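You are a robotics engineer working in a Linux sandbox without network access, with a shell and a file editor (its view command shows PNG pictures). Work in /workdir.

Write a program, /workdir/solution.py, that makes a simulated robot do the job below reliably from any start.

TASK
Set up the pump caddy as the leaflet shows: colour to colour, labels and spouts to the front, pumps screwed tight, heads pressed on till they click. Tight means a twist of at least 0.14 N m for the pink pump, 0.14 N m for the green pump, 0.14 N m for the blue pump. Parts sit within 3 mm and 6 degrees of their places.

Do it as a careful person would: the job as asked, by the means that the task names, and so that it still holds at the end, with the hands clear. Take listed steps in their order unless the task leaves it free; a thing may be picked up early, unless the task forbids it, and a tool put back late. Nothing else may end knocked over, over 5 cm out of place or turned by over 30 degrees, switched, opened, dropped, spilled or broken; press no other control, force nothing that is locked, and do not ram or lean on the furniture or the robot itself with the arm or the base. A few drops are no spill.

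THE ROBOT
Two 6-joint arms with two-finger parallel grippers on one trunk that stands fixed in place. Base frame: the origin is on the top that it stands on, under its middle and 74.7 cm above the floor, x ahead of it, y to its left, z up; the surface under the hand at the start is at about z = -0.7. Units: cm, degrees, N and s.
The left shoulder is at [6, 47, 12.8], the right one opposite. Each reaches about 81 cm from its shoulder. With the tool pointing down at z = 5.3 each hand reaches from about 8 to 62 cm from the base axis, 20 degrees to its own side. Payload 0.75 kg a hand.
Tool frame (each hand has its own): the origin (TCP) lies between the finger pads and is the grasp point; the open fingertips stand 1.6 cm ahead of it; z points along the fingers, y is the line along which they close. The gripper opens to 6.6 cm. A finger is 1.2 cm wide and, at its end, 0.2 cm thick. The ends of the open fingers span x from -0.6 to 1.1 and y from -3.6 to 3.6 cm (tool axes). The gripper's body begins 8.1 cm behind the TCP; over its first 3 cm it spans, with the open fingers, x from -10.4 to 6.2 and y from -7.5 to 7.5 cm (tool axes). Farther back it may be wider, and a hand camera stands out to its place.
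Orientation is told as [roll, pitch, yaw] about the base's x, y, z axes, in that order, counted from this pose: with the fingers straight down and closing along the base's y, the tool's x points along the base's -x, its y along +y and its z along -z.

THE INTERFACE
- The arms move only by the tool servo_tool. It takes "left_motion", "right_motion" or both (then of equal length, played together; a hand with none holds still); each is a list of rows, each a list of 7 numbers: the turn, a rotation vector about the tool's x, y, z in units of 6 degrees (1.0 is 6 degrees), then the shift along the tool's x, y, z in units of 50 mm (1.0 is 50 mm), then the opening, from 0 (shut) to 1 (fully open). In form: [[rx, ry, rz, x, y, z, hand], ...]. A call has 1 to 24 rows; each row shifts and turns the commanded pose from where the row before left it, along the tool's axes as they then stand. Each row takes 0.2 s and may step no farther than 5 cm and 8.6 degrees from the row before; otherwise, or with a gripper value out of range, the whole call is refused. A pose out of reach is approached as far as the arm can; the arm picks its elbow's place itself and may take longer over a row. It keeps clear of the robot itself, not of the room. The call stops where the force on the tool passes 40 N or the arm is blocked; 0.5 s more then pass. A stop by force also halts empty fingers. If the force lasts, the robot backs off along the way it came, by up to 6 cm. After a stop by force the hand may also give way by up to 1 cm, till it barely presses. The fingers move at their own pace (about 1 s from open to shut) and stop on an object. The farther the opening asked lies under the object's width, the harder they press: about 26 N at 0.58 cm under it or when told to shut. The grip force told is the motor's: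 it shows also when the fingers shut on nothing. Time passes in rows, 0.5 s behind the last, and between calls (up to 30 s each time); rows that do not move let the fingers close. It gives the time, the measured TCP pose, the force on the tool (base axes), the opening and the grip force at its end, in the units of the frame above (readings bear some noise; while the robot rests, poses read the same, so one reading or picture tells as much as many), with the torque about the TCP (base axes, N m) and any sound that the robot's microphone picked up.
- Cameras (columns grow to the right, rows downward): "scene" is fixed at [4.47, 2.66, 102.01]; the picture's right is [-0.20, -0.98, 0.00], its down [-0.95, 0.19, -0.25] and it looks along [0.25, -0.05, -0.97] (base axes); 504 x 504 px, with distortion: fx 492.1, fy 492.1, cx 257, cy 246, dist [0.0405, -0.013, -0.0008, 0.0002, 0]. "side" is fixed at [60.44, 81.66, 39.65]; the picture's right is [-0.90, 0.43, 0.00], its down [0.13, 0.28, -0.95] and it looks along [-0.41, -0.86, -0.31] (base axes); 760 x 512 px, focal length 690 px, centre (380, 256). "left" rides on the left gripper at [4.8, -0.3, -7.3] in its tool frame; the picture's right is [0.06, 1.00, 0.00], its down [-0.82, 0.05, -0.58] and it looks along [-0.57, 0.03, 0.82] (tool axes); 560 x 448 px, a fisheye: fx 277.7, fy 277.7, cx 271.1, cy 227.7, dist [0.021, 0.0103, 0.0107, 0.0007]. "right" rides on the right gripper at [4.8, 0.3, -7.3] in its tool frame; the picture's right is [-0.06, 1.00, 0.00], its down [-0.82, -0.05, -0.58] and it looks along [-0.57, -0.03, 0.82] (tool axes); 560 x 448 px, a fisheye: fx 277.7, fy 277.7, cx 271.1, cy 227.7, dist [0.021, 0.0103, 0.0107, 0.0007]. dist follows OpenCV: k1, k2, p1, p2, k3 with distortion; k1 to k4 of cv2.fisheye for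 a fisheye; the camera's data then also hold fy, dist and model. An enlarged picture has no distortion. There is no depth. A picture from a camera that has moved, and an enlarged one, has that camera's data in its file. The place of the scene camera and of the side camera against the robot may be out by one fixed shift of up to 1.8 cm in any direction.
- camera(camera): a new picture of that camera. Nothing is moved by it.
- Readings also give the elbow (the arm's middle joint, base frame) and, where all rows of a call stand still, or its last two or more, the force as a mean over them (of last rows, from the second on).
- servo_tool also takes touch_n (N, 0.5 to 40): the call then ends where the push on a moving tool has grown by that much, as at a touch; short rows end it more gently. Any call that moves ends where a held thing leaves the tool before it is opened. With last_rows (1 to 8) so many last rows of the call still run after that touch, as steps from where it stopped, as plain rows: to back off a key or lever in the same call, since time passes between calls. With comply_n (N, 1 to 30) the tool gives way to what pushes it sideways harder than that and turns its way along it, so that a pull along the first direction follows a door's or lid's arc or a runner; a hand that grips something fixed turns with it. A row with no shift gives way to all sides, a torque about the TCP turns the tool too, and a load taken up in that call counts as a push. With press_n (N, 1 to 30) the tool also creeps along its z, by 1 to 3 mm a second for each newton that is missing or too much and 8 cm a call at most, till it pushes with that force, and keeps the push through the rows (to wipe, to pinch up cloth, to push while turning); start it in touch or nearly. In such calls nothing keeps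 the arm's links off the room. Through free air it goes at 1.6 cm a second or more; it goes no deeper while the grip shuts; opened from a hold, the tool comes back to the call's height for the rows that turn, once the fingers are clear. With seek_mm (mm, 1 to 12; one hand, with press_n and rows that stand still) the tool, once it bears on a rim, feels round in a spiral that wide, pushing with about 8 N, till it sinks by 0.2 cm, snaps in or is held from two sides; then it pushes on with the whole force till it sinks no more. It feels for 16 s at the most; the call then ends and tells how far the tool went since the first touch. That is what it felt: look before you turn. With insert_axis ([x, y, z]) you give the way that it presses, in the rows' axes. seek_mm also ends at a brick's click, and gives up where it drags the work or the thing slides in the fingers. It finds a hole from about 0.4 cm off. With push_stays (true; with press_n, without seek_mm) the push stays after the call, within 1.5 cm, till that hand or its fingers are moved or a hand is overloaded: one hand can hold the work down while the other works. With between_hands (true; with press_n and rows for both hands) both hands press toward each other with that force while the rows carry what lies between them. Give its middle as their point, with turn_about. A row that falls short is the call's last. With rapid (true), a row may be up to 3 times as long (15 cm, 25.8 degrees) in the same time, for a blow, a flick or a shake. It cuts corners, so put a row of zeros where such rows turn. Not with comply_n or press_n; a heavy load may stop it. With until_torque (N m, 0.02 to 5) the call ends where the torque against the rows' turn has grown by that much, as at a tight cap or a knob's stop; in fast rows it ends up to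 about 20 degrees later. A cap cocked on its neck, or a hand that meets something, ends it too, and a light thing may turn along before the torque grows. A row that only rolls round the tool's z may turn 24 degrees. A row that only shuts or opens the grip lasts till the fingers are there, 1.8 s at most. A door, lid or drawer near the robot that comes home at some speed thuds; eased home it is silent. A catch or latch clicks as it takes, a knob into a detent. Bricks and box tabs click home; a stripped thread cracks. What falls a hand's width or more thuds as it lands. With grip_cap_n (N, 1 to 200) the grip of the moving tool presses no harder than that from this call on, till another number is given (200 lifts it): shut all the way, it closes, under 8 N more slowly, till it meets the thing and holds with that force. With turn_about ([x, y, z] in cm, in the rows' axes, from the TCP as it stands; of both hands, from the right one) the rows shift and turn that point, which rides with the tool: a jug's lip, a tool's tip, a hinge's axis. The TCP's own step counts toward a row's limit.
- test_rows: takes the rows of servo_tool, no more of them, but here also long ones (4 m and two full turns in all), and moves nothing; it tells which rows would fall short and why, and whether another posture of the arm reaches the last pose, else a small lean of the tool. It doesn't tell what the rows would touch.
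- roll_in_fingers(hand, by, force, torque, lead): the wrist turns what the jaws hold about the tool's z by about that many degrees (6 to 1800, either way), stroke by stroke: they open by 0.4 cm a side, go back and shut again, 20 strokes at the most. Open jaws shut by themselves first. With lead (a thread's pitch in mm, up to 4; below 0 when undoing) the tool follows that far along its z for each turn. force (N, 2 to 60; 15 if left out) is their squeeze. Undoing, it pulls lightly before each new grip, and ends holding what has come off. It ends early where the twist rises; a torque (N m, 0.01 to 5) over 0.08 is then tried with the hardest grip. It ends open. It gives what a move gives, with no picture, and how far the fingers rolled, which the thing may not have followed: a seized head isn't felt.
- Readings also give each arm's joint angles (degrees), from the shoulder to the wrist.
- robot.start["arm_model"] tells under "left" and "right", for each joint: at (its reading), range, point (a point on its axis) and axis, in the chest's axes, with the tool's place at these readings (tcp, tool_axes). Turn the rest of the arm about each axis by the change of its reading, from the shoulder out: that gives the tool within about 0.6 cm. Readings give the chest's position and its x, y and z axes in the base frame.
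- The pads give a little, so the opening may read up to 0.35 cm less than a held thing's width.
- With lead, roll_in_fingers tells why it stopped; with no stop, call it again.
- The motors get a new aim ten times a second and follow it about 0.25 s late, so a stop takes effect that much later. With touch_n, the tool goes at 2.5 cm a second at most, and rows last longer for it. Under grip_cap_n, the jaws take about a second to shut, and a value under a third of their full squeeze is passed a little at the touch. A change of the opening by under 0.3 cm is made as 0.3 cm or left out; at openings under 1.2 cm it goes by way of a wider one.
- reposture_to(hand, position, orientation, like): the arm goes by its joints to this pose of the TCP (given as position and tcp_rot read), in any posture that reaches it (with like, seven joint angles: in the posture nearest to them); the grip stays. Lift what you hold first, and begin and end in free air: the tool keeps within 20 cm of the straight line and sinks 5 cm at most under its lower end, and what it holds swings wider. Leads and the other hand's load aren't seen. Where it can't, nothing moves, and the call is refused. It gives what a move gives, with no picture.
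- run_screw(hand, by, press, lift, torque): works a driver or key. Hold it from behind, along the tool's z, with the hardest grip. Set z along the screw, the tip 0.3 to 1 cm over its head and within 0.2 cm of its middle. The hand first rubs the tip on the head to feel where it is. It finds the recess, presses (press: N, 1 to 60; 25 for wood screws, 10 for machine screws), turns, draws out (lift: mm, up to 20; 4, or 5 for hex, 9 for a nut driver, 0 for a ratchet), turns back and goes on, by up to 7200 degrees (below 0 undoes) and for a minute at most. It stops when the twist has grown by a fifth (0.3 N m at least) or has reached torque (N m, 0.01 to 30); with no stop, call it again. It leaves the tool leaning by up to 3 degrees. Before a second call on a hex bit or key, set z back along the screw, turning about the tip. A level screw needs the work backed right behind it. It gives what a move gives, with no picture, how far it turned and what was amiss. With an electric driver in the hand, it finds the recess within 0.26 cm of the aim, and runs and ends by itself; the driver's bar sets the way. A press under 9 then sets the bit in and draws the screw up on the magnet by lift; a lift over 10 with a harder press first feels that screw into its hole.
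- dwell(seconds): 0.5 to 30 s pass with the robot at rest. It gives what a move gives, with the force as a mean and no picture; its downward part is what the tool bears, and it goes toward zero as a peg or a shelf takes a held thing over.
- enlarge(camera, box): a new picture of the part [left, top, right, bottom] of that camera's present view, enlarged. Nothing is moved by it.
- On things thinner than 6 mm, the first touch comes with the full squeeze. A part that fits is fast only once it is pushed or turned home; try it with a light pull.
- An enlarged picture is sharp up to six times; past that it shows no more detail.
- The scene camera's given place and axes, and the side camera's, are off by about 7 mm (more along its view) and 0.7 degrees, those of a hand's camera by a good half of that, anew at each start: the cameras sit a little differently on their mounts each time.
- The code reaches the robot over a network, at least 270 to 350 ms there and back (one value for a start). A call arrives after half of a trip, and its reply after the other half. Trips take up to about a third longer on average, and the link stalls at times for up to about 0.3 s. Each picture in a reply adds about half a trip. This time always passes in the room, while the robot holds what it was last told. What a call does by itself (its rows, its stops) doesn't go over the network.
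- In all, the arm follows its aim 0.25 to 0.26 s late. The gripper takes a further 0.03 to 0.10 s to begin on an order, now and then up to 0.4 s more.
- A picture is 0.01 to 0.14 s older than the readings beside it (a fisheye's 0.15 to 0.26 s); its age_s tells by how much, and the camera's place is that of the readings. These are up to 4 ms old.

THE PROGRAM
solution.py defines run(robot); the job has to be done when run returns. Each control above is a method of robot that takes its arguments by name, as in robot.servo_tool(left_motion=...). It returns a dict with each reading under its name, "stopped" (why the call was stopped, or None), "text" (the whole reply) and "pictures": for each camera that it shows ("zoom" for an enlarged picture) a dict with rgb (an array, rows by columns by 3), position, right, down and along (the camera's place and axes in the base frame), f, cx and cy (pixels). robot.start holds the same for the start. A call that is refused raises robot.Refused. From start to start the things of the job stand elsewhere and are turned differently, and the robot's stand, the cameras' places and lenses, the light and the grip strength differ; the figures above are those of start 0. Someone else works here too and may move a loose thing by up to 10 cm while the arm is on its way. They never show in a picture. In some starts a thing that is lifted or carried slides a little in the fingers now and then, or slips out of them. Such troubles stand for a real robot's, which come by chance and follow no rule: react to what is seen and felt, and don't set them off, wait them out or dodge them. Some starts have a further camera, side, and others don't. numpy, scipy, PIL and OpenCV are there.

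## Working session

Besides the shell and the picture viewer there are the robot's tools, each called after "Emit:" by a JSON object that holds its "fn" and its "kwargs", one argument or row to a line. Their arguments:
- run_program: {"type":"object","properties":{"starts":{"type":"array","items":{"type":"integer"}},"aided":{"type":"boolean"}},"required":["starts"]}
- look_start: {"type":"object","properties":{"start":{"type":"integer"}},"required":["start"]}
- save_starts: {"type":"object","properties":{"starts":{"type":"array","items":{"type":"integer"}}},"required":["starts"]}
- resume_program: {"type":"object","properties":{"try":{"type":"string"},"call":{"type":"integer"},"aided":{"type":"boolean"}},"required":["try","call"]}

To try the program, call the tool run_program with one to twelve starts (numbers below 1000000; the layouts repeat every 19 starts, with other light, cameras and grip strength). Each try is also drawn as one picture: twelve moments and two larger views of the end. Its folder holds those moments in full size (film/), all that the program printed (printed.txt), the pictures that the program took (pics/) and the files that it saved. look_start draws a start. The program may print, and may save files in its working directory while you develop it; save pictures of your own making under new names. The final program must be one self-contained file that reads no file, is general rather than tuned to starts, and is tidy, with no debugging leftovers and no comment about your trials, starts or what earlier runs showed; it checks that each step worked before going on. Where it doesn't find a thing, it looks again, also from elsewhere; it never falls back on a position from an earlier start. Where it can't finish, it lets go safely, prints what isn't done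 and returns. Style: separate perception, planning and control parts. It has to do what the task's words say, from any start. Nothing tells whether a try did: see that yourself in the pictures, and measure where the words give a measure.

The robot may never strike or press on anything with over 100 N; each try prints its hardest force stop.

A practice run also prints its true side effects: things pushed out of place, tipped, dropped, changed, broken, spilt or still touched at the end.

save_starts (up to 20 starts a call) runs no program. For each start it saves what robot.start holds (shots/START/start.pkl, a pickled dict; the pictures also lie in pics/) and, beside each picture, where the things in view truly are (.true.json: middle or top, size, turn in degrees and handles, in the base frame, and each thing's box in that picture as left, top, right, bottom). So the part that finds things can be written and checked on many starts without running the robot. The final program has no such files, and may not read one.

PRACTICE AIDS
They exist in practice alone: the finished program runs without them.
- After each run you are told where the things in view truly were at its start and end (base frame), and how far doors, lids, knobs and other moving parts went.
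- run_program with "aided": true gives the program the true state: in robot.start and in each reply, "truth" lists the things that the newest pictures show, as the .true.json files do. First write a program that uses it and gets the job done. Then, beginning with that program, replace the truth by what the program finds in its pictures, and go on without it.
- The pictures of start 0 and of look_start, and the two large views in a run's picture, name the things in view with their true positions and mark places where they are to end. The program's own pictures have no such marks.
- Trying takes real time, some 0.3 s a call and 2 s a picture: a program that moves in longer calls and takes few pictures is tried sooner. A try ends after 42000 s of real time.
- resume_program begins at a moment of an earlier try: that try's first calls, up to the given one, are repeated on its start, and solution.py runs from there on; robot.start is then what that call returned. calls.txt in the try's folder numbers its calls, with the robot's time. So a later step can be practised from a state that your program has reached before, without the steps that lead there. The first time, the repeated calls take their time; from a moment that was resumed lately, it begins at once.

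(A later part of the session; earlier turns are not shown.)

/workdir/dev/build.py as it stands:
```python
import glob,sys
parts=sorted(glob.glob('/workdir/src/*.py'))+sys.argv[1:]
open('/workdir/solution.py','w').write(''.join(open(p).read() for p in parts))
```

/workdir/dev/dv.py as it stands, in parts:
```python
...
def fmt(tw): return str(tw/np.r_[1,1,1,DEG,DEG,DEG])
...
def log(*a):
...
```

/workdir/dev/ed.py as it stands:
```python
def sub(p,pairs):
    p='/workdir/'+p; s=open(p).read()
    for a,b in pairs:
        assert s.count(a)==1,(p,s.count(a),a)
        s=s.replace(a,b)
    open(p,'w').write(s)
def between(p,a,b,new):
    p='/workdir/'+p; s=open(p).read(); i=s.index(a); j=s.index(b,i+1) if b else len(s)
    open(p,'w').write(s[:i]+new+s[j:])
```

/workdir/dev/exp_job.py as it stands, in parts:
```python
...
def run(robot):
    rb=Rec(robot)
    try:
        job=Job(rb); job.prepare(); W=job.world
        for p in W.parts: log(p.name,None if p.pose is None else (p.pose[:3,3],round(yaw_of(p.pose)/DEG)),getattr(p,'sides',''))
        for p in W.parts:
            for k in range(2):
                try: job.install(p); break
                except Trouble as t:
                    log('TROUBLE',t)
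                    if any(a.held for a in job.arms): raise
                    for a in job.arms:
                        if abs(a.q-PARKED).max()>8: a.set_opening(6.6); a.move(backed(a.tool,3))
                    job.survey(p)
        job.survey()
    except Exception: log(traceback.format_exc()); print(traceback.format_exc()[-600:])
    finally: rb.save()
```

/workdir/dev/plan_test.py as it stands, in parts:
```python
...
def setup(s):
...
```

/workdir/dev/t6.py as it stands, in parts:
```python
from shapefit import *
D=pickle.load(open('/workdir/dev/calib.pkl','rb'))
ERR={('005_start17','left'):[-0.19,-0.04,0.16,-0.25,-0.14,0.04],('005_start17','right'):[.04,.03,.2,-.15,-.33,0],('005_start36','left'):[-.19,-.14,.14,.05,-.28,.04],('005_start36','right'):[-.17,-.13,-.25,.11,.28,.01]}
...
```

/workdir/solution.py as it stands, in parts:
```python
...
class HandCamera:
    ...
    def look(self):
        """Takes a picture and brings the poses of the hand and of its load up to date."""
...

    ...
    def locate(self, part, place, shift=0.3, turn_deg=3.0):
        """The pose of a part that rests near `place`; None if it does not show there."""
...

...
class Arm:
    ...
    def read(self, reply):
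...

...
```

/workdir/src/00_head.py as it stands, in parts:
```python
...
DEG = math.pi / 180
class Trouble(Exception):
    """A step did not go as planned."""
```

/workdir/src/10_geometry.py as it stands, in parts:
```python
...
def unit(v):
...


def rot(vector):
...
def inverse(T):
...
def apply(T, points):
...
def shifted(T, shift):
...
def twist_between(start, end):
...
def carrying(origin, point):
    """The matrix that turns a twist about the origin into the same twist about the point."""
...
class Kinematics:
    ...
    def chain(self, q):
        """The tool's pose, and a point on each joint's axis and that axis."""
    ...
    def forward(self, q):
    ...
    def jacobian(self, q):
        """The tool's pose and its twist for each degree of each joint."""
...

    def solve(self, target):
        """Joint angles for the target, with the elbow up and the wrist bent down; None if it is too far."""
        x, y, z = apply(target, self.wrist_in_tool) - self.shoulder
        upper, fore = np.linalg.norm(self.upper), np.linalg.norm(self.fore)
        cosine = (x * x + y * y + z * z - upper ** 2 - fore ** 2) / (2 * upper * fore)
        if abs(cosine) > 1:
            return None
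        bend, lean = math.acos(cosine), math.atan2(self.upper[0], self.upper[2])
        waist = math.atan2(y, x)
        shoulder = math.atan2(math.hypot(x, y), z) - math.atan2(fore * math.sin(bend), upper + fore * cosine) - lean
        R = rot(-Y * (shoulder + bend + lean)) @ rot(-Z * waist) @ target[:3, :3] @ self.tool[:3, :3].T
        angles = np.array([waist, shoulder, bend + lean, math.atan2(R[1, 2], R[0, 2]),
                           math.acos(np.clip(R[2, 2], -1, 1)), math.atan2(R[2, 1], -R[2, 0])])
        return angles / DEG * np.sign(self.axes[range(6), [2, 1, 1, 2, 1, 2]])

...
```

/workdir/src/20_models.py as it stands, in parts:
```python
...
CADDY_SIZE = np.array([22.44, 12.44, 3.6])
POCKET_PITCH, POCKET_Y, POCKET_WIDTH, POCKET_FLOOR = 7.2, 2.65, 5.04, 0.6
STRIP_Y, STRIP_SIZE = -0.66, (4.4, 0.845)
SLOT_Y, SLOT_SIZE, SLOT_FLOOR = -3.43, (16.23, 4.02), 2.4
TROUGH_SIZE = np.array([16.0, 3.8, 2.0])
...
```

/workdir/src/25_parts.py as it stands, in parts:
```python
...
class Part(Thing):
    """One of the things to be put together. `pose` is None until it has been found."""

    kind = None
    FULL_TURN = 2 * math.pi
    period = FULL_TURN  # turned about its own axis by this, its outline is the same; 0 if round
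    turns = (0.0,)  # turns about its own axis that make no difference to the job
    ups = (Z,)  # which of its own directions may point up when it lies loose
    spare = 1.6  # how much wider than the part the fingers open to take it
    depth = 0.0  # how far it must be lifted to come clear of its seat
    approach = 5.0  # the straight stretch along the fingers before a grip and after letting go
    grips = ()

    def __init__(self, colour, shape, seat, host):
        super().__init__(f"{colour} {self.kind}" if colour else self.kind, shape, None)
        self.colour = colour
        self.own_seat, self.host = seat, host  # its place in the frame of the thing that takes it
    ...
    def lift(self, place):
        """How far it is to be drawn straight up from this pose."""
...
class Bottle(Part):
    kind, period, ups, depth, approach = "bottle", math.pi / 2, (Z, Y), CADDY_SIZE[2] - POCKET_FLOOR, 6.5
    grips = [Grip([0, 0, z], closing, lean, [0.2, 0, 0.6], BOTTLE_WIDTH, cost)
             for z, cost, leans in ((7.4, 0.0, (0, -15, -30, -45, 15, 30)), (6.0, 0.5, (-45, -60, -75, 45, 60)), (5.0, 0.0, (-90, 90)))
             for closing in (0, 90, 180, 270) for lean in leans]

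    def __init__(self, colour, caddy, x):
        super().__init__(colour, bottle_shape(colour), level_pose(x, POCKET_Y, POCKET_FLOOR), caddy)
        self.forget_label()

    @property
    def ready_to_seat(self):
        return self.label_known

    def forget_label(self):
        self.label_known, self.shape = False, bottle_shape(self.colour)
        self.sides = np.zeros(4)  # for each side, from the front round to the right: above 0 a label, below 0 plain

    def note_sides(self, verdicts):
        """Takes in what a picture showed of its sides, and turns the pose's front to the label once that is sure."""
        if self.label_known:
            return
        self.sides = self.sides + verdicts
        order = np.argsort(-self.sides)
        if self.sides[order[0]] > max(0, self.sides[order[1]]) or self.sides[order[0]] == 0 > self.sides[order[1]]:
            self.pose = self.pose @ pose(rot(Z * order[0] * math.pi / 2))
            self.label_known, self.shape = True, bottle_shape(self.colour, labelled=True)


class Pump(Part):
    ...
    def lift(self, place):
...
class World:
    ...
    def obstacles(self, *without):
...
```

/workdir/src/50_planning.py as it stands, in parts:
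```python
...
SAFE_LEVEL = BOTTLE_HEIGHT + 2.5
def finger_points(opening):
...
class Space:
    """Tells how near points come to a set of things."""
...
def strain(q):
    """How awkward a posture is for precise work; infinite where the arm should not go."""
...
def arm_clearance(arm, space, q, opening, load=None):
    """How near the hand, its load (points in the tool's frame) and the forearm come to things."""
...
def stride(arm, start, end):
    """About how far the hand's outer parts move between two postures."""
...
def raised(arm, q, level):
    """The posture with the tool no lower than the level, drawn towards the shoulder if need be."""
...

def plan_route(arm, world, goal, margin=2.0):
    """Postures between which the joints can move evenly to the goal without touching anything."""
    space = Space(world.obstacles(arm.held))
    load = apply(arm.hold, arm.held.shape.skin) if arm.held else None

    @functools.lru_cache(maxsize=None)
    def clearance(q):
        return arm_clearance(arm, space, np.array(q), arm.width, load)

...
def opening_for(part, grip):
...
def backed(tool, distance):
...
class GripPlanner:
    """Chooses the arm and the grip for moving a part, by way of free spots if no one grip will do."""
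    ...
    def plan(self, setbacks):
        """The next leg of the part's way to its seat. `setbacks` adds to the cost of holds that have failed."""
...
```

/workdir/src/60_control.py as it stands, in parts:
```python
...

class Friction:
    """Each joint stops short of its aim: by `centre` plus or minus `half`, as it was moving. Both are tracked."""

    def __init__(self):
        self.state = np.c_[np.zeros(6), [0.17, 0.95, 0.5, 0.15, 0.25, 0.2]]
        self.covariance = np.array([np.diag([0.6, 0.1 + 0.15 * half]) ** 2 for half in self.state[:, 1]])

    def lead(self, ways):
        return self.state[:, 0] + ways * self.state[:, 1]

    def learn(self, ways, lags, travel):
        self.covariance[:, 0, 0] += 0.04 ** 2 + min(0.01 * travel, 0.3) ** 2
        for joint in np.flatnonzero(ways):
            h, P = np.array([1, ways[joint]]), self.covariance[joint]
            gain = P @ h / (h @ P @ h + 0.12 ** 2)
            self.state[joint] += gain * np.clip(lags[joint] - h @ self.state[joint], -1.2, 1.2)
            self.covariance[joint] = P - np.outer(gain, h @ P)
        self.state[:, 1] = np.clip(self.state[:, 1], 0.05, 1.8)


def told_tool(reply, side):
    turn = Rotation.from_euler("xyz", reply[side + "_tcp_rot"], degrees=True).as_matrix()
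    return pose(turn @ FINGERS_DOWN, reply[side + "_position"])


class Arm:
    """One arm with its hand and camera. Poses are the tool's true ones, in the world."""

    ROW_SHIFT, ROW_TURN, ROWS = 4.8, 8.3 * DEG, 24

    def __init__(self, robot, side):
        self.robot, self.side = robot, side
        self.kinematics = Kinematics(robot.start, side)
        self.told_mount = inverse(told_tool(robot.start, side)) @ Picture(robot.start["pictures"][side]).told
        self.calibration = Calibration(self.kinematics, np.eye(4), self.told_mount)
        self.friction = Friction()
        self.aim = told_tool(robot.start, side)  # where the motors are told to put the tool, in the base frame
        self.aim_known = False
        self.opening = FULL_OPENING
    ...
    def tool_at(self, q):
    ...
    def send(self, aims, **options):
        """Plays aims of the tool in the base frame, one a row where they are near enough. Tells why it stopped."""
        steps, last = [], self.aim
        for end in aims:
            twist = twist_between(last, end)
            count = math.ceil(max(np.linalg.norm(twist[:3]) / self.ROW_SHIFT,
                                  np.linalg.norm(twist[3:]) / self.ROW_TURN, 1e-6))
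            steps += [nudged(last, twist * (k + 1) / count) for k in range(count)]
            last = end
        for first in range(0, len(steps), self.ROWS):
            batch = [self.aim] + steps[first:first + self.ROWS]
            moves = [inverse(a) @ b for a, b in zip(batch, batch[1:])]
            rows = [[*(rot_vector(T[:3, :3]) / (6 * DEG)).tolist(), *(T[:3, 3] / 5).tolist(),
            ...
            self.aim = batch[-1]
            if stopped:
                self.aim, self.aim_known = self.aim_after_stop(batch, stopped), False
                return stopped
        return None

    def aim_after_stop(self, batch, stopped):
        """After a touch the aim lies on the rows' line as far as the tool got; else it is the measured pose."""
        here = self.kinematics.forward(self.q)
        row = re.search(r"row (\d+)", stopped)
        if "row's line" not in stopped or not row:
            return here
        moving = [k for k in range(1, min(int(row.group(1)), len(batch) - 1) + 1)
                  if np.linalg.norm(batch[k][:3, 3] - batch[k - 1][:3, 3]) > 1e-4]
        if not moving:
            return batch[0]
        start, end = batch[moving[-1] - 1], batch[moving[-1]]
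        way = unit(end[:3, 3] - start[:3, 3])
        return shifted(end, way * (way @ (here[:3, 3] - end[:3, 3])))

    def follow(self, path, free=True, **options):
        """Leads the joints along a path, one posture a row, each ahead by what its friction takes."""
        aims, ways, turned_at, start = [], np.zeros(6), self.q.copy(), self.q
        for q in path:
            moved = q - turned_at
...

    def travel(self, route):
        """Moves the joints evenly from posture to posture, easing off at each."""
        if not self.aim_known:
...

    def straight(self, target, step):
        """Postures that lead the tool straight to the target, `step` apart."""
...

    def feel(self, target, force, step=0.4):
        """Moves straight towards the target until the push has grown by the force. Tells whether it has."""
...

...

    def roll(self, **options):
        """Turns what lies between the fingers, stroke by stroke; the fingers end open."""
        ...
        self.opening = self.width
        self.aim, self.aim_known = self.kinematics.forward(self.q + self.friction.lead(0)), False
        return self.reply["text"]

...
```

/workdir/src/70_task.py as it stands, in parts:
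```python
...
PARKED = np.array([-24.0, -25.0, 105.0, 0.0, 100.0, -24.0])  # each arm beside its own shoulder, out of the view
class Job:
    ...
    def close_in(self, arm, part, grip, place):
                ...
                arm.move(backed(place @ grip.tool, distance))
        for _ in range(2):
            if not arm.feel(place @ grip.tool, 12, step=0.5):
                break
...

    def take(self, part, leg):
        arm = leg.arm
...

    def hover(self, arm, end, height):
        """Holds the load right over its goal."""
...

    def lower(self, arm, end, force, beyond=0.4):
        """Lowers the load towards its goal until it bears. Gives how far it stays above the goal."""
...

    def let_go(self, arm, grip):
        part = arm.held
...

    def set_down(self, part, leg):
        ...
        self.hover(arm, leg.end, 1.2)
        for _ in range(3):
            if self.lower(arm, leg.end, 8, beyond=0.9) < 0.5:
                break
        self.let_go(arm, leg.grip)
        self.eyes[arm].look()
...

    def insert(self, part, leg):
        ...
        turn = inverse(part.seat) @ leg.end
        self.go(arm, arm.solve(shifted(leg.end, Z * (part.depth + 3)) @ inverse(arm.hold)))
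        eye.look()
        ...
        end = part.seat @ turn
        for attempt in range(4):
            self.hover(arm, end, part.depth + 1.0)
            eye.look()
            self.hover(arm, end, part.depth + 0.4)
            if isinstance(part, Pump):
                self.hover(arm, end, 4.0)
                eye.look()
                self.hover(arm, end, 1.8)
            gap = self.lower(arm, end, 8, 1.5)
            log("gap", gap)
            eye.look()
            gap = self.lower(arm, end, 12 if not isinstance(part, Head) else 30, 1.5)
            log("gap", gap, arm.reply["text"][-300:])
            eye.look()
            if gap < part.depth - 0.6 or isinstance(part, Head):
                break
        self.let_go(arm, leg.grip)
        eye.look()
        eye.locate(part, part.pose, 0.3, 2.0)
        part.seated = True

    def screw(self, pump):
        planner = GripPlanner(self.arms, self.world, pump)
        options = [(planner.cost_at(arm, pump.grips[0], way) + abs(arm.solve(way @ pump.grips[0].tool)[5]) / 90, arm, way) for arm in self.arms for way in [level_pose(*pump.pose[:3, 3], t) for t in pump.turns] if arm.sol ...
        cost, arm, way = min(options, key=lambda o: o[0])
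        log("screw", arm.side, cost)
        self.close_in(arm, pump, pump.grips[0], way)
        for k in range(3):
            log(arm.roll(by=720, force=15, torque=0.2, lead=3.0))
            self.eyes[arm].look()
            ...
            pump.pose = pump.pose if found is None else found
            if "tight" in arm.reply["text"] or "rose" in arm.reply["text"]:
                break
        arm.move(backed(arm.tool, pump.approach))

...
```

```bash
cd /workdir/dev && cat > /tmp/e1.py <<'EOF'
import sys; sys.path.insert(0,'/workdir/dev')
from ed import *
sub('src/20_models.py',[("7.2, 2.65, 5.04, 0.6","7.2, 2.65, 5.04, 0.8"),("(16.23, 4.02), 2.4","(16.23, 4.02), 2.6")])
sub('src/25_parts.py',[("    spare = 1.6  #","    mass = 0.02  # kg\n    spare = 1.6  #"),
 ('''CADDY_SIZE[2] - POCKET_FLOOR, 6.5\n''','''CADDY_SIZE[2] - POCKET_FLOOR, 6.5\n    mass = 0.2\n''')])
sub('src/10_geometry.py',[('''    def solve(self, target):
        """Joint angles for the target, with''','''    def torques(self, q, load):
        """About what each joint bears (N m) of the arm's weight and of a load (kg) in the fingers."""
        T, points, axes = self.chain(q)
        weights = ((0.8, points[1:3].mean(0), 2), (0.9, points[[2, 4]].mean(0), 3),
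                   (1.0, apply(T, -12 * Z), 6), (load, T[:3, 3], 6))
        return sum(-0.098 * mass * np.cross(axes, middle - points)[:, 2] * (np.arange(6) < bearers)
                   for mass, middle, bearers in weights)

    def solve(self, target):
        """Joint angles for the target, with''')])
between('src/60_control.py','class Friction:','def told_tool','''class Friction:
    """Each joint stops short of its aim: by its sag, and by a dead band against the way that it was moving.

    Both have a fixed share and one that grows with the joint's load. They are tracked as the arm moves.
    """

    TYPICAL = [[0, 0.17, 0, 0], [0, 0.45, -0.16, 0.08], [0, 0.3, -0.09, 0.04],
               [0, 0.12, -0.5, 0.4], [0, 0.18, 0, 0.3], [0, 0.17, 0, 0]]
    DOUBT = [[0.15, 0.08, 0, 0], [0.3, 0.2, 0.03, 0.03], [0.3, 0.2, 0.03, 0.03],
             [0.1, 0.08, 0.3, 0.3], [0.12, 0.1, 0.3, 0.3], [0.15, 0.08, 0, 0]]
    DRIFT = np.array([[0.12, 0.03], [0.25, 0.15], [0.25, 0.12], [0.1, 0.04], [0.15, 0.05], [0.15, 0.03]])

    def __init__(self):
        self.state = np.array(self.TYPICAL, float)
        self.covariance = np.array([np.diag(doubt) ** 2 for doubt in self.DOUBT])

    @staticmethod
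    def terms(ways, torques):
        return np.c_[np.ones(6), ways, torques, ways * abs(torques)]

    def lead(self, ways, torques):
        return (self.terms(ways, torques) * self.state).sum(1)

    def learn(self, ways, torques, lags, travel):
        self.covariance[:, [0, 1], [0, 1]] += (self.DRIFT * np.clip(travel / 25, 0.3, 1.0)) ** 2
        for joint in np.flatnonzero(ways):
            h, P = self.terms(ways, torques)[joint], self.covariance[joint]
            gain = P @ h / (h @ P @ h + 0.12 ** 2)
            self.state[joint] += gain * np.clip(lags[joint] - h @ self.state[joint], -1.2, 1.2)
            self.covariance[joint] = P - np.outer(gain, h @ P)
        self.state[:, [1, 3]] = np.maximum(self.state[:, [1, 3]], [0.03, 0.0])


''')
between('src/60_control.py','            if stopped:\n                self.aim, self.aim_known','    def travel(','''            if stopped:
                self.aim, self.aim_known = self.kinematics.forward(self.q), False
                return stopped
        return None

    def lead(self, q, ways):
        return self.friction.lead(ways, self.kinematics.torques(q, self.held.mass if self.held else 0.0))

    def follow(self, path, free=True, **options):
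        """Leads the joints along a path, one posture a row, each ahead by what its friction takes."""
        aims, ways, turned_at, start = [], np.zeros(6), self.q.copy(), self.q
        for q in path:
            moved = q - turned_at
            ways = np.where(abs(moved) > 0.06, np.sign(moved), ways)
            turned_at = np.where((abs(moved) > 0.06) | (moved * ways > 0), q, turned_at)
            aims.append(q + self.lead(q, ways))
        stopped = self.send([self.kinematics.forward(q) for q in aims + aims[-1:] * 2], **options)
        if free and not stopped:
            torques = self.kinematics.torques(self.q, self.held.mass if self.held else 0.0)
            self.friction.learn(ways, torques, aims[-1] - self.q, abs(self.q - start).max())
        return stopped

''')
between('src/60_control.py','    def feel(','    def roll(','''    def push(self, target, step=0.5):
        """Moves straight towards a target that the tool may not get to. Gives by how much it fell short."""
        way = unit(target[:3, 3] - self.tool[:3, 3])
        stopped = self.follow(self.straight(target, step), free=False)
        log("push left", fmt(twist_between(self.tool, target)), "F", self.force, "w", self.width, (stopped or "")[:80], self.reply.get("sound", ""))
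        return way @ (target[:3, 3] - self.tool[:3, 3])

    def settle(self, target, point=(0, 0, 0), shift=0.06, turn=0.7 * DEG, tries=5):
        """Corrects the last small error as it shows at a point of the tool's frame, best with the finest joints."""
        allowed = np.r_[shift, shift, 4 * shift, turn, turn, turn]
        for n in range(tries + 1):
            tool = self.tool
            onto_point = carrying(tool[:3, 3], apply(tool, point))
            miss = onto_point @ twist_between(tool, target) / allowed
            if abs(miss).max() < 1 or n == tries:
                break
            J = onto_point @ np.kron(np.eye(2), self.calibration.base[:3, :3]) @ self.kinematics.jacobian(self.q)[1]
            J /= allowed[:, None]
            self.follow([self.q + np.linalg.solve(J.T @ J + np.diag(self.COARSENESS) ** 2, J.T @ miss)])
        log("settled", n, fmt(miss * allowed))

''')
sub('src/60_control.py',[("4.8, 8.3 * DEG, 24\n","4.8, 8.3 * DEG, 24\n    COARSENESS = [1.5, 4.0, 2.0, 0.7, 0.7, 0.3]  # how loath each joint is to be used for a small correction\n"),
  ("self.q + self.friction.lead(0)","self.q + self.lead(self.q, np.zeros(6))")])
between('src/50_planning.py','def plan_route(','Leg = ','''def ways_up(arm, q, level):
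    """Ways from a posture up to a level: straight up, or else first a step aside."""
    yield [q, raised(arm, q, level)]
    tool = arm.tool_at(q)
    inward = unit((arm.shoulder - tool[:3, 3]) * [1, 1, 0])
    for distance, turn in itertools.product((7, 13), (0, 45, -45, 80, -80, 110, -110)):
        aside = arm.solve(shifted(tool, rot(Z * turn * DEG) @ inward * distance))
        if strain(aside) < math.inf:
            yield [q, aside, raised(arm, aside, level)]


def plan_route(arm, world, goal, margin=2.0):
    """Postures between which the joints can move evenly to the goal without touching anything."""
    space = Space(world.obstacles(arm.held))
    load = apply(arm.hold, arm.held.shape.skin) if arm.held else None

    @functools.lru_cache(maxsize=None)
    def clearance(q):
        return arm_clearance(arm, space, np.array(q), arm.width, load)

    ends = [(arm.tool_at(q)[:3, 3], clearance(tuple(q))) for q in (arm.q, goal)]

    def free(route, margin):
        if any(q is None for q in route):
            return False
        for start, end in zip(route, route[1:]):
            shift, turn = stride(arm, start, end)
            for q in np.linspace(start, end, 2 + int((shift + 12 * turn) / 1.5)):
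                here = arm.tool_at(q)[:3, 3]
                needed = min([margin] + [gap - 0.15 for point, gap in ends if np.linalg.norm(here - point) < 12])
                if clearance(tuple(q)) < needed:
                    return False
        return True

    levels = np.arange(min(point[2] for point, _ in ends), 42, 3.0)
    if np.linalg.norm((ends[0][0] - ends[1][0])[:2]) > 9:  # go over the tallest loose part, wherever it may have been put
        points = finger_points(arm.width) if load is None else load
        high = SAFE_LEVEL - min((points @ arm.tool_at(q)[2, :3]).min() for q in (arm.q, goal))
        levels = np.r_[np.arange(high, 42, 3.0), levels[levels < high][::-1]]
    for needed, count in ((margin, 1), (margin, None), (0.55 * margin, None)):
        for level in levels:
            up, down = (next((way for way in itertools.islice(ways_up(arm, q, level), count) if free(way, needed)), None)
                        for q in (arm.q, goal))
            if up and down and free([up[-1], down[-1]], needed):
                route = up + down[::-1]
                return [q for last, q in zip(route, route[1:]) if q is not last]
    raise Trouble(f"the {arm.side} arm has no free way")


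''')
EOF
python3 /tmp/e1.py
cat > route_test.py <<'EOF'
from plan_test import *
def go(W,arms,arm,goal,txt):
    if goal is None: txt.append('!IK'); return
    for o in arms:
        if o is not arm and abs(o.q-PARKED).max()>8: go1(W,o,PARKED,txt)
    go1(W,arm,goal,txt)
def go1(W,arm,goal,txt):
    t=time.time()
    try:
        r=plan_route(arm,W,goal); txt.append(str(len(r)) if time.time()-t<2 else '%d(%.0fs)'%(len(r),time.time()-t))
    except Trouble: txt.append('!ROUTE')
    arm.q=goal.copy()
for s in map(int,sys.argv[1:]):
    W,arms=setup(s); out=[]; t0=time.time()
    for p in [W.trough,*W.bottles[::-1],*W.pumps,*W.heads]:
        if p.pose is None: p.pose=p.seat; p.seated=True; continue
        txt=[p.name[0]+p.kind[0]+':']
        for k in range(4):
            p.label_known=p.upright
            try: leg=GripPlanner(arms,W,p).plan({})
            except Trouble as t: txt.append('FAIL'); break
            a=leg.arm; txt.append('%s%d/%.1f%s['%(a.side[0].upper(),leg.grip.lean,leg.cost,'' if leg.final else '>'))
            a.width=opening_for(p,leg.grip); T=leg.start@leg.grip.tool
            go(W,arms,a,a.solve(backed(T,p.approach)),txt)
            a.held,a.hold,a.width=p,inverse(leg.grip.tool),leg.grip.width; a.q=a.solve(shifted(T,Z*p.lift(leg.start)))
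            T=leg.end@leg.grip.tool
            go(W,arms,a,a.solve(shifted(T,Z*p.lift(leg.end))),txt)
            a.held=None; a.width=opening_for(p,leg.grip); a.q=a.solve(backed(T,p.approach)); p.pose=leg.end; txt.append(']')
            if leg.final: break
        p.pose=p.seat; p.seated=True; out.append(''.join(txt))
    print(s,' '.join(out),'%.0fs'%(time.time()-t0),flush=True)
EOF
(python3 route_test.py 0 1 2 3 4 5 6 7 8 > /tmp/r1.txt 2>&1 &) ; python3 route_test.py 9 10 11 12 13 14 15 16 17 18 2>&1; sleep 5; cat /tmp/r1.txt
```

```text
9 tt:R-15/0.4[23] bb:L-45/4.2>[223]R0/0.0[223] gb:L-15/0.3[113] pb:L0/0.3[13] pp:R-15/0.4[113] gp:R0/0.2[13] bp:R0/0.2[13] ph:R15/2.1[22] gh:R0/0.9[22] bh:R0/0.3[23] 7s
10 tt:R0/0.1[23] bb:L-30/3.6>[223]R-15/0.2[213] gb:R-15/0.3[13] pb:L-15/0.4[113] pp:R0/0.3[113] gp:R0/0.2[13] bp:R0/0.2[13] ph:R-15/2.1[22] gh:R0/0.9[22] bh:R0/0.5[23] 7s
11 tt:R0/0.1[23] bb:L30/2.5[223] gb:L-15/0.2[33] pb:L0/0.3[13] pp:R-15/0.6[113] gp:R0/0.2[13] bp:R0/0.2[13] ph:R-15/1.7[33] gh:R0/0.4[22] bh:R0/0.5[23] 7s
12 tt:R0/0.1[23] bb:R-30/1.4[33] gb:L-15/0.5[213] pb:L-15/0.2[13] pp:R-15/0.4[113] gp:R0/0.2[13] bp:R0/0.2[13] ph:R-15/1.3[33] gh:R0/0.9[22] bh:R0/0.4[23] 4s
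13 tt:R0/0.1[23] bb:R-30/0.9[33] gb:L-15/0.7[213] pb:L-15/0.2[23] pp:R0/0.2[113] gp:R0/0.2[13] bp:R0/0.2[13] ph:R0/1.5[22] gh:R0/0.9[22] bh:R0/0.4[23] 4s
14 tt:R0/0.1[23] bb:L-15/0.5[213] gb:L0/0.4[13] pb:L45/4.2>[23]L0/0.0[23] pp:R-30/1.1[123] gp:R-15/0.4[33] bp:R0/0.2[13] ph:R-15/5.2>[23]L-15/0.7[223] gh:R0/1.4[122] bh:R0/0.4[23] 21s
15 tt:R0/0.1[23] bb:L-30/1.6[223] gb:L-15/0.4[13] pb:L0/0.9[13] pp:R0/0.2[113] gp:R0/0.2[13] bp:R0/0.2[13] ph:R0/1.4[22] gh:R0/0.9[22] bh:R0/0.5[23] 5s
16 tt:R0/0.1[23] bb:R-15/0.5[23] gb:L-15/1.1[123] pb:L0/0.5[13] pp:R-15/0.4[113] gp:R0/0.2[13] bp:R0/0.2[13] ph:R0/1.7[22] gh:R0/0.9[22] bh:R-15/1.8[23] 5s
17 tt:R-15/0.6[23] bb:L-60/4.5>[22!ROUTE]R0/0.0[223] gb:L0/0.0[113] pb:L0/0.0[13] pp:R-30/1.3[123] gp:R-15/0.6[33] bp:R0/0.2[13] ph:R-15/6.4>[23]L-15/0.6[223] gh:R-15/1.5[122] bh:R0/0.4[23] 21s
18 tt:R0/0.1[23] bb:L-30/3.2>[223]R0/0.0[223] gb:L-15/0.5[113] pb:L0/0.1[13] pp:R0/0.4[113] gp:R0/0.2[13] bp:R0/0.2[13] ph:R0/1.5[22] gh:R0/0.9[22] bh:R0/0.4[23] 7s
0 tt:R0/0.1[23] bb:L-90/9.9>[224]L45/4.7>[33]R-15/0.2[213] gb:L-15/0.2[113] pb:L0/0.0[13] pp:R-15/0.7[113] gp:R0/0.2[13] bp:R0/0.2[13] ph:R-15/5.4>[23]R-15/0.9[13] gh:R0/0.9[22] bh:R0/0.5[23] 23s
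1 tt:L0/0.2[23] bb:L-45/4.1>[34]R0/0.0[223] gb:L-15/0.2[124] pb:R0/0.1[114] pp:R-15/0.4[13] gp:R0/0.2[13] bp:R0/0.2[13] ph:R0/1.8[22] gh:R0/0.9[22] bh:R0/0.4[23] 8s
2 tt:R0/0.1[23] bb:L-30/1.2[223] gb:L-15/0.5[13] pb:L0/0.0[13] pp:R-15/0.5[113] gp:R0/0.2[13] bp:R0/0.2[13] ph:R-15/2.2[22] gh:R0/0.9[22] bh:R0/0.8[23] 4s
3 tt:L0/0.1[23] bb:L-30/0.9[33] gb:R-15/3.1>[113]R0/0.2[13] pb:L0/0.1[123] pp:R-15/0.9[113] gp:R0/0.4[13] bp:R0/0.2[13] ph:R0/5.5>[33]L-15/1.3[223] gh:R0/0.9[122] bh:R0/0.5[23] 22s
4 tt:L-15/0.6[23] bb:L15/1.0[33] gb:L-15/0.3[13] pb:L0/0.1[13] pp:R-30/1.2[123] gp:R-15/0.5[33] bp:R0/0.2[13] ph:R-15/5.6>[33]L-15/1.0[223] gh:R-15/1.3[122] bh:R0/0.5[23] 18s
```

```bash
cd /workdir/dev && cat /tmp/r1.txt | tail -4; cat > /tmp/e2.py <<'EOF'
import sys; sys.path.insert(0,'/workdir/dev')
from ed import *
between('src/70_task.py','        for _ in range(2):\n            if not arm.feel','    def take(','''        if arm.push(backed(place @ grip.tool, 0.9)) > 0.6 or arm.push(place @ grip.tool) > 0.45:
            raise Trouble(f"the fingers met something on their way to the {part.name}")
        arm.settle(place @ grip.tool, shift=0.1, turn=1.0 * DEG, tries=3)
        return place

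''')
between('src/70_task.py','    def lower(','    def let_go(','''    def lower(self, arm, end, height):
        """Lowers the load to a height over its goal. Gives by how much it fell short."""
        return arm.push(shifted(end, Z * height) @ inverse(arm.hold))

''')
sub('src/70_task.py',[('''        for _ in range(3):
            if self.lower(arm, leg.end, 8, beyond=0.9) < 0.5:
                break
''','''        for height in (0.0, -0.4, -0.8):
            if self.lower(arm, leg.end, height) > 0.25:
                break
'''),("Z * (part.depth + 3))","Z * part.lift(leg.end))")])
between('src/70_task.py','        for attempt in range(4):\n            self.hover','    def screw(','''        self.hover(arm, end, part.depth + 1.0)
        eye.look()
        self.hover(arm, end, part.depth + 0.4)
        if isinstance(part, Pump):
            self.lower(arm, end, part.depth - 0.6)
            self.hover(arm, end, 3.5)
            eye.look()
            self.hover(arm, end, 2.2)
            heights = np.arange(1.5, -1.6, -0.3)
        elif isinstance(part, Head):
            heights = np.arange(part.depth - 0.1, -2.0, -0.2)
        else:
            heights = [part.depth - 0.6, 0.1, -0.3]
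        for height in heights:
            short = self.lower(arm, end, height)
            log("height %.2f short %.2f" % (height, short), arm.load[:3, 3], arm.reply["text"][-200:] if isinstance(part, Head) else "")
            if short > (1.1 if isinstance(part, Head) else 0.3) or arm.reply["stopped"]:
                break
        eye.look()
        self.let_go(arm, leg.grip)
        eye.look()
        found = eye.locate(part, part.pose, 0.3, 2.0)
        part.pose = part.pose if found is None else found
        part.seated = True

''')
sub('src/70_task.py',[("for k in range(3):\n            log(arm.roll(by=720","for k in range(4):\n            log(arm.roll(by=360"),('''            if "tight" in arm.reply["text"] or "rose" in arm.reply["text"]:
                break
''','''            if "tight" in arm.reply["text"] or "rose" in arm.reply["text"]:
                break
''')])
sub('dev/exp_job.py',[("        for p in W.parts:\n            for k","        for p in [W.trough,*W.bottles[::-1],*W.pumps,*W.heads]:\n            for k")])
EOF
python3 /tmp/e2.py && cd /workdir && python3 dev/build.py dev/rec.py dev/exp_job.py && python3 -c "import ast;ast.parse(open('solution.py').read())"
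```

```text
3 tt:L0/0.1[23] bb:L-30/0.9[33] gb:R-15/3.1>[113]R0/0.2[13] pb:L0/0.1[123] pp:R-15/0.9[113] gp:R0/0.4[13] bp:R0/0.2[13] ph:R0/5.5>[33]L-15/1.3[223] gh:R0/0.9[122] bh:R0/0.5[23] 22s
4 tt:L-15/0.6[23] bb:L15/1.0[33] gb:L-15/0.3[13] pb:L0/0.1[13] pp:R-30/1.2[123] gp:R-15/0.5[33] bp:R0/0.2[13] ph:R-15/5.6>[33]L-15/1.0[223] gh:R-15/1.3[122] bh:R0/0.5[23] 18s
5 tt:L0/0.1[23] bb:L60/6.8>[33]R-15/0.3[213] gb:L0/0.0[113] pb:L0/0.0[13] pp:R-30/1.8[123] gp:R-15/0.9[33] bp:R-15/0.4[13] ph:R-30/6.0>[23]L-15/0.5[223] gh:R-30/2.1[122] bh:R0/0.5[33] 21s
6 tt:L0/0.1[23] bb:L0/0.2[23] gb:L0/0.2[23] pb:L0/0.0[13] pp:R-45/2.4[123] gp:R-30/1.2[33] bp:R-15/0.5[33] ph:R-30/6.0>[23]L0/0.2[222] gh:L-15/1.1[23] bh:R-15/1.7[123] 18s
```

Emit:
{"fn": "run_program", "kwargs": {
  "starts": [2,13],
  "aided": true
}}

```text
start 2: the program ran to its end; ended at 800 s after 301 calls; force stops 0; side effects: pumps blue pump is still touched; picture: runs/012_start2/film.png
truly, at the start (base frame, cm): pink shampoo bottle middle [49.3, 18.7, 6.0], turned 6.0 degrees; green conditioner bottle middle [20.2, 16.7, 6.0], turned 150.0 degrees; blue body wash bottle middle [41.4, 16.6, 6.0], turned 76.0 degrees; drip trough middle [42.8, -6.3, 1.7], turned -94.0 degrees; pink pump middle [23.5, -30.4, 6.9], turned -94.0 degrees; pink pump head middle [29.6, -22.9, 1.9], turned -94.0 degrees; green pump middle [37.5, -31.5, 6.9], turned -94.0 degrees; green pump head middle [22.6, -22.4, 1.9], turned -94.0 degrees; blue pump middle [30.5, -31.0, 6.9], turned -94.0 degrees; blue pump head middle [38.1, -21.4, 1.9], turned 134.0 degrees; pump caddy middle [28.4, -5.2, 2.5], turned -94.0 degrees; caddy work board middle [44.3, -6.4, 4.5], turned -94.0 degrees; caddy leaflet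 middle [61.6, -1.7, 14.0], turned -94.0 degrees; orange coupling middle [33.4, 36.2, 1.5], turned -102.0 degrees; blue pyjama shorts middle [27.6, -66.3, 3.1], its own corners (two of the hem, then the upper outer ends) [[26.2, -70.9, -0.1], [38.0, -71.2, 0.0], [40.2, -60.5, 0.3], [25.5, -56.8, 0.1]], the middle of its top edge [35.4, -64.7, 0.0], 19% lying open; green coupling middle [24.0, 36.9, 1.5], turned -102.0 degrees
truly, at the end (base frame, cm): pink shampoo bottle middle [31.5, 1.7, 6.8], turned -94.0 degrees; green conditioner bottle middle [31.0, -5.5, 6.8], turned -95.0 degrees; blue body wash bottle middle [30.4, -12.6, 6.8], turned -94.0 degrees; drip trough middle [25.0, -4.9, 4.3], turned -95.0 degrees; pink pump middle [31.5, 1.7, 9.1], turned 104.0 degrees; pink pump head middle [29.6, -22.9, 1.9], turned -94.0 degrees; green pump middle [31.0, -5.5, 9.2], turned 160.0 degrees; green pump head middle [22.6, -22.4, 1.9], turned -94.0 degrees; blue pump middle [30.4, -12.6, 20.5], turned -10.0 degrees; blue pump head middle [38.1, -21.4, 1.9], turned 134.0 degrees; pump caddy middle [28.4, -5.2, 2.5], turned -94.0 degrees; caddy work board middle [44.3, -6.4, 4.5], turned -94.0 degrees; blue coupling middle [29.2, 42.6, 1.5], turned -102.0 degrees; green coupling middle [24.0, 36.9, 1.5], turned -102.0 degrees; pink coupling middle [38.5, 41.9, 1.5], turned -102.0 degrees; dosing pump middle [50.6, 60.8, 6.2], turned -94.0 degrees
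Traceback (most recent call last):
  File "solution.py", line 2035, in run
    try: job.install(p); break
         ~~~~~~~~~~~^^^
  File "solution.py", line 2001, in install
    self.insert(part, leg)
    ~~~~~~~~~~~^^^^^^^^^^^
  File "solution.py", line 1949, in insert
    end = part.seat @ turn
          ^^^^^^^^^
  File "solution.py", line 457, in seat
    return self.host.pose @ self.own_seat
           ~~~~~~~~~~~~~~~^~~~~~~~~~~~~~~
ValueError: matmul: Input operand 0 does not have enough dimensions (has 0, gufunc core with signature (n?,k),(k,m?)->(n?,m?) requires 1)

start 13: the program ran to its end; ended at 562 s after 220 calls; force stops 0; side effects: pumps green pump is still touched; picture: runs/012_start13/film.png
truly, at the start (base frame, cm): pink shampoo bottle middle [12.4, 13.8, 4.7], turned -119.0 degrees; green conditioner bottle middle [39.8, 17.0, 5.6], turned -2.0 degrees; blue body wash bottle middle [35.8, 8.9, 5.6], turned -44.0 degrees; drip trough middle [36.9, -14.9, 1.4], turned -86.0 degrees; pink pump middle [14.9, -32.9, 6.6], turned -104.0 degrees; pink pump head middle [22.2, -26.5, 1.5], turned -104.0 degrees; green pump middle [28.4, -36.4, 6.6], turned -104.0 degrees; green pump head middle [15.4, -24.8, 1.5], turned -104.0 degrees; blue pump middle [21.7, -34.7, 6.6], turned -104.0 degrees; blue pump head middle [29.0, -28.2, 1.5], turned -104.0 degrees; blue coupling middle [32.9, 38.0, 1.2], turned -112.0 degrees; pink coupling middle [42.0, 35.8, 1.2], turned -112.0 degrees; dosing pump middle [57.1, 52.3, 5.8], turned -104.0 degrees; orange coupling middle [36.0, 31.1, 1.2], turned -112.0 degrees; green coupling middle [26.9, 33.4, 1.2], turned -112.0 degrees; inlet block middle [53.0, 30.7, 4.3], turned -104.0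 degrees
truly, at the end (base frame, cm): pink shampoo bottle middle [28.3, -2.7, 6.4], turned -104.0 degrees; green conditioner bottle middle [26.6, -9.6, 6.4], turned -104.0 degrees; blue body wash bottle middle [24.7, -16.5, 6.4], turned -104.0 degrees; drip trough middle [20.7, -8.1, 4.0], turned -104.0 degrees; pink pump middle [28.3, -2.7, 8.8], turned 41.0 degrees; pink pump head middle [22.2, -26.5, 1.5], turned -104.0 degrees; green pump middle [26.6, -9.7, 20.3], turned -14.0 degrees; green pump head middle [15.4, -24.8, 1.5], turned -104.0 degrees; blue pump middle [21.7, -34.7, 6.6], turned -104.0 degrees; blue pump head middle [29.0, -28.2, 1.5], turned -104.0 degrees; pump caddy middle [24.0, -8.9, 2.2], turned -104.0 degrees; caddy work board middle [39.5, -12.9, 4.1], turned -104.0 degrees; blue coupling middle [32.9, 38.0, 1.2], turned -112.0 degrees; caddy leaflet middle [57.3, -11.1, 13.6], turned -104.0 degrees; green coupling middle [26.9, 33.4, 1.2], turned -112.0 degrees; pink coupling middle [42.0, 35.8, 1.2], turned -112.0 degrees
Traceback (most recent call last):
  File "solution.py", line 2035, in run
    try: job.install(p); break
         ~~~~~~~~~~~^^^
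  File "solution.py", line 2001, in install
    self.insert(part, leg)
    ~~~~~~~~~~~^^^^^^^^^^^
  File "solution.py", line 1949, in insert
    end = part.seat @ turn
          ^^^^^^^^^
  File "solution.py", line 457, in seat
    return self.host.pose @ self.own_seat
           ~~~~~~~~~~~~~~~^~~~~~~~~~~~~~~
ValueError: matmul: Input operand 0 does not have enough dimensions (has 0, gufunc core with signature (n?,k),(k,m?)->(n?,m?) requires 1)
```

```bash
cd /workdir && n=$(grep -n "LEG pink pump" runs/012_start2/log.txt | head -1 | cut -d: -f1); tail -n +$n runs/012_start2/log.txt | cut -c1-420 | head -75
```

```text
[181] LEG pink pump right lean -15 at [ 0.00  0.00  0.85] cost 0.54 True [-7.29  2.71 10.24]
[184] fix right sup 0.91 n 69 [ 0.01  0.02 -0.01  0.08 -0.05 -0.01]
[184] measure pink pump sup 0.93 n 64 [ 0.07  0.00 -0.01 -0.02 -0.03 -0.51] at [25.54 -2.97  8.49]
[186] fix right sup 0.90 n 67 [ 0.01  0.00 -0.01  0.05 -0.05  0.04]
[186] measure pink pump sup 0.92 n 73 [-0.00  0.02  0.02  0.00 -0.05  0.34] at [25.54 -2.95  8.50]
[187] push left [ 0.10 -0.08 -0.02 -0.10  0.23 -0.34] F [-0.00 -1.39  2.70] w 4.81  
[188] push left [ 0.05 -0.01  0.02 -0.10 -0.14 -0.05] F [ 0.52 -0.06  3.50] w 4.81  
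[188] settled 0 [ 0.05 -0.01  0.02 -0.10 -0.14 -0.05]
[189] gripped pink pump 3.1 33.1
[190] measure pink pump sup 0.85 n 84 [-0.05  0.04  0.01  0.10 -0.19  0.07] at [25.52 -2.94  8.48]
[190] measure pink pump sup 0.84 n 83 [-0.04  0.04  0.01  0.22 -0.32  0.26] at [25.52 -2.94  8.47]
[190] fix right sup 0.87 n 54 [ 0.01  0.00  0.00  0.03 -0.00  0.01]
[194] measure pink pump sup 0.84 n 110 [ 0.00  0.00  0.01  0.02  0.48  0.01] at [-7.32  2.79 19.33]
[194] measure pink pump sup 0.82 n 108 [ 0.00  0.00  0.02  0.09  1.10  0.23] at [-7.32  2.79 19.35]
[194] fix right sup 0.73 n 38 [-0.02 -0.02 -0.01 -0.09  0.08 -0.02]
[194] measure pink bottle sup 0.87 n 61 [ 0.10  0.06 -0.12 -0.02 -0.08 -0.09] at [-7.16  2.75  0.82]
[195] settled 0 [-0.03  0.05  0.02  0.12 -0.01  0.08]
[196] measure pink pump sup 0.79 n 103 [ 0.00 -0.00  0.01 -0.04  0.28 -0.02] at [-7.16  2.76 20.06]
[196] measure pink pump sup 0.78 n 102 [ 0.00 -0.00  0.02  0.05  0.68 -0.23] at [-7.16  2.76 20.07]
[196] fix right sup 0.73 n 35 [-0.01 -0.02 -0.01 -0.10  0.06 -0.01]
[197] settled 0 [-0.02 -0.01  0.07 -0.13 -0.02 -0.00]
[198] push left [-0.06  0.02  0.10 -0.11  0.04  0.06] F [-14.68   7.83   5.05] w 3.1  
[202] settled 3 [ 0.02  0.03  0.14  0.26  0.22  0.03]
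[203] measure pink pump sup 0.74 n 54 [-0.08  0.01 -0.07  0.09  0.02 -0.00] at [-7.31  2.80 13.38]
[203] measure pink pump sup 0.74 n 56 [ 0.05  0.00  0.03 -0.24 -7.92 -0.14] at [-7.18  2.80 13.48]
[203] fix right sup 0.63 n 40 [-0.02 -0.01 -0.02 -0.03  0.05 -0.01]
[204] settled 0 [-0.03  0.03  0.05 -0.06 -0.03 -0.13]
[205] push left [ 0.09  0.08 -0.24 -0.00 -0.38 -0.01] F [-1.01  0.45  3.20] w 3.1  
[205] height 1.50 short 0.24 [-7.31  2.69 11.86] 
[206] push left [ 0.07  0.01 -0.09 -0.18 -0.32  0.09] F [-1.67  1.31  2.90] w 3.1  
[206] height 1.20 short 0.10 [-7.28  2.77 11.41] 
[207] push left [ 0.08  0.04 -0.12 -0.05 -0.20 -0.35] F [-1.41  0.42  2.61] w 3.1  
[207] height 0.90 short 0.13 [-7.29  2.73 11.14] 
[208] push left [ 0.04  0.07 -0.09  0.04 -0.09 -0.12] F [-6.99  3.19  3.33] w 3.1  
[208] height 0.60 short 0.10 [-7.24  2.70 10.81] 
[209] push left [ 0.13  0.07 -0.42  0.00 -0.38 -0.09] F [ 0.19 -0.87  7.60] w 3.1  
[209] height 0.30 short 0.43 [-7.34  2.70 10.84] 
[210] measure pink pump sup 0.82 n 51 [-0.08  0.00 -0.05  0.02  0.07 -0.02] at [-7.39  2.75 10.75]
[210] measure pink pump sup 0.81 n 51 [-0.16  0.00 -0.11 -0.01  0.12 -0.27] at [-7.48  2.75 10.69]
[210] fix right sup 0.64 n 40 [-0.04 -0.01 -0.02  0.00  0.05  0.02]
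[213] fix right sup 0.60 n 40 [-0.01  0.00 -0.00 -0.01  0.04  0.01]
[213] measure pink pump sup 0.80 n 28 [ 0.19 -0.01 -0.08  0.03 -0.03 -0.02] at [-7.20  2.74 10.67]
[213] measure pink pump sup 0.83 n 29 [ 0.21 -0.01 -0.05  0.03 -0.02 -0.13] at [-7.18  2.74 10.70]
[213] screw left 0.4677629093740887
[216] fix left sup 0.63 n 56 [-0.00 -0.00 -0.00 -0.02 -0.00 -0.01]
[216] measure pink pump sup 0.97 n 29 [ 0.13 -0.02  0.04  0.00 -0.05 -0.02] at [-7.07  2.72 10.72]
[218] fix left sup 0.58 n 57 [-0.00 -0.01 -0.02 -0.03  0.01 -0.03]
[218] measure pink pump sup 1.00 n 35 [ 0.02  0.02  0.03  0.01 -0.03  0.03] at [-7.05  2.74 10.75]
[219] push left [ 0.11  0.02 -0.09  0.01 -0.03 -0.04] F [ 14.23   8.95   3.47] w 4.81  
[220] push left [ 0.08 -0.00 -0.19 -0.06  0.08  0.12] F [ 3.23  1.71  3.87] w 4.81  
[220] settled 0 [ 0.08 -0.00 -0.19 -0.06  0.08  0.12]
[221] time_s: 458.1
left_position: [31.19, 1.79, 13.62]
left_tcp_rot: [4.0, 0.3, 125.5]
left_contact_force: [-0.1, -1.1, -0.1]
left_wrist_torque: [0.07, -0.03, 0.03]
left_width: 3.1
left_grip_force: 12.2
left_joint angles: [59.4, 33.6, 0.0, 58.3, 3.9, 87.5, -175.4]
left_elbow: [17.01, 28.51, 34.49]
right_position: [26.67, -56.16, 27.83]
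right_tcp_rot: [-0.2, -0.4, 0.1]
right_contact_force: [4.4, -1.7, 2.1]
right_wrist_torque: [-0.07, -0.21, -0.01]
right_width: 4.8
right_grip_force: 0.0
right_joint angles: [-23.9, -24.6, 0.0, 104.5, 0.0, 99.6, -24.1]
right_elbow: [-0.51, -44.1, 42.6]
chest position: [0.01, 0.01, 12.8]
chest axes: [[1.0, 0.0, 0.0], [0.0, 1.0, 0.0], [0.0, 0.0, 1.0]]
fingers rolled: 228.0
strokes: 6
stopped: the arm has no room for the strokes
[222] fix left sup 0.62 n 32 [-0.03 -0.03 -0.08 -0.01  0.12  0.07]
[222] measure pink pump sup 0.84 n 54 [-0.21 -0.03 -0.06 -0.17  0.01  0.10] at [-7.26  2.71 10.69]
```

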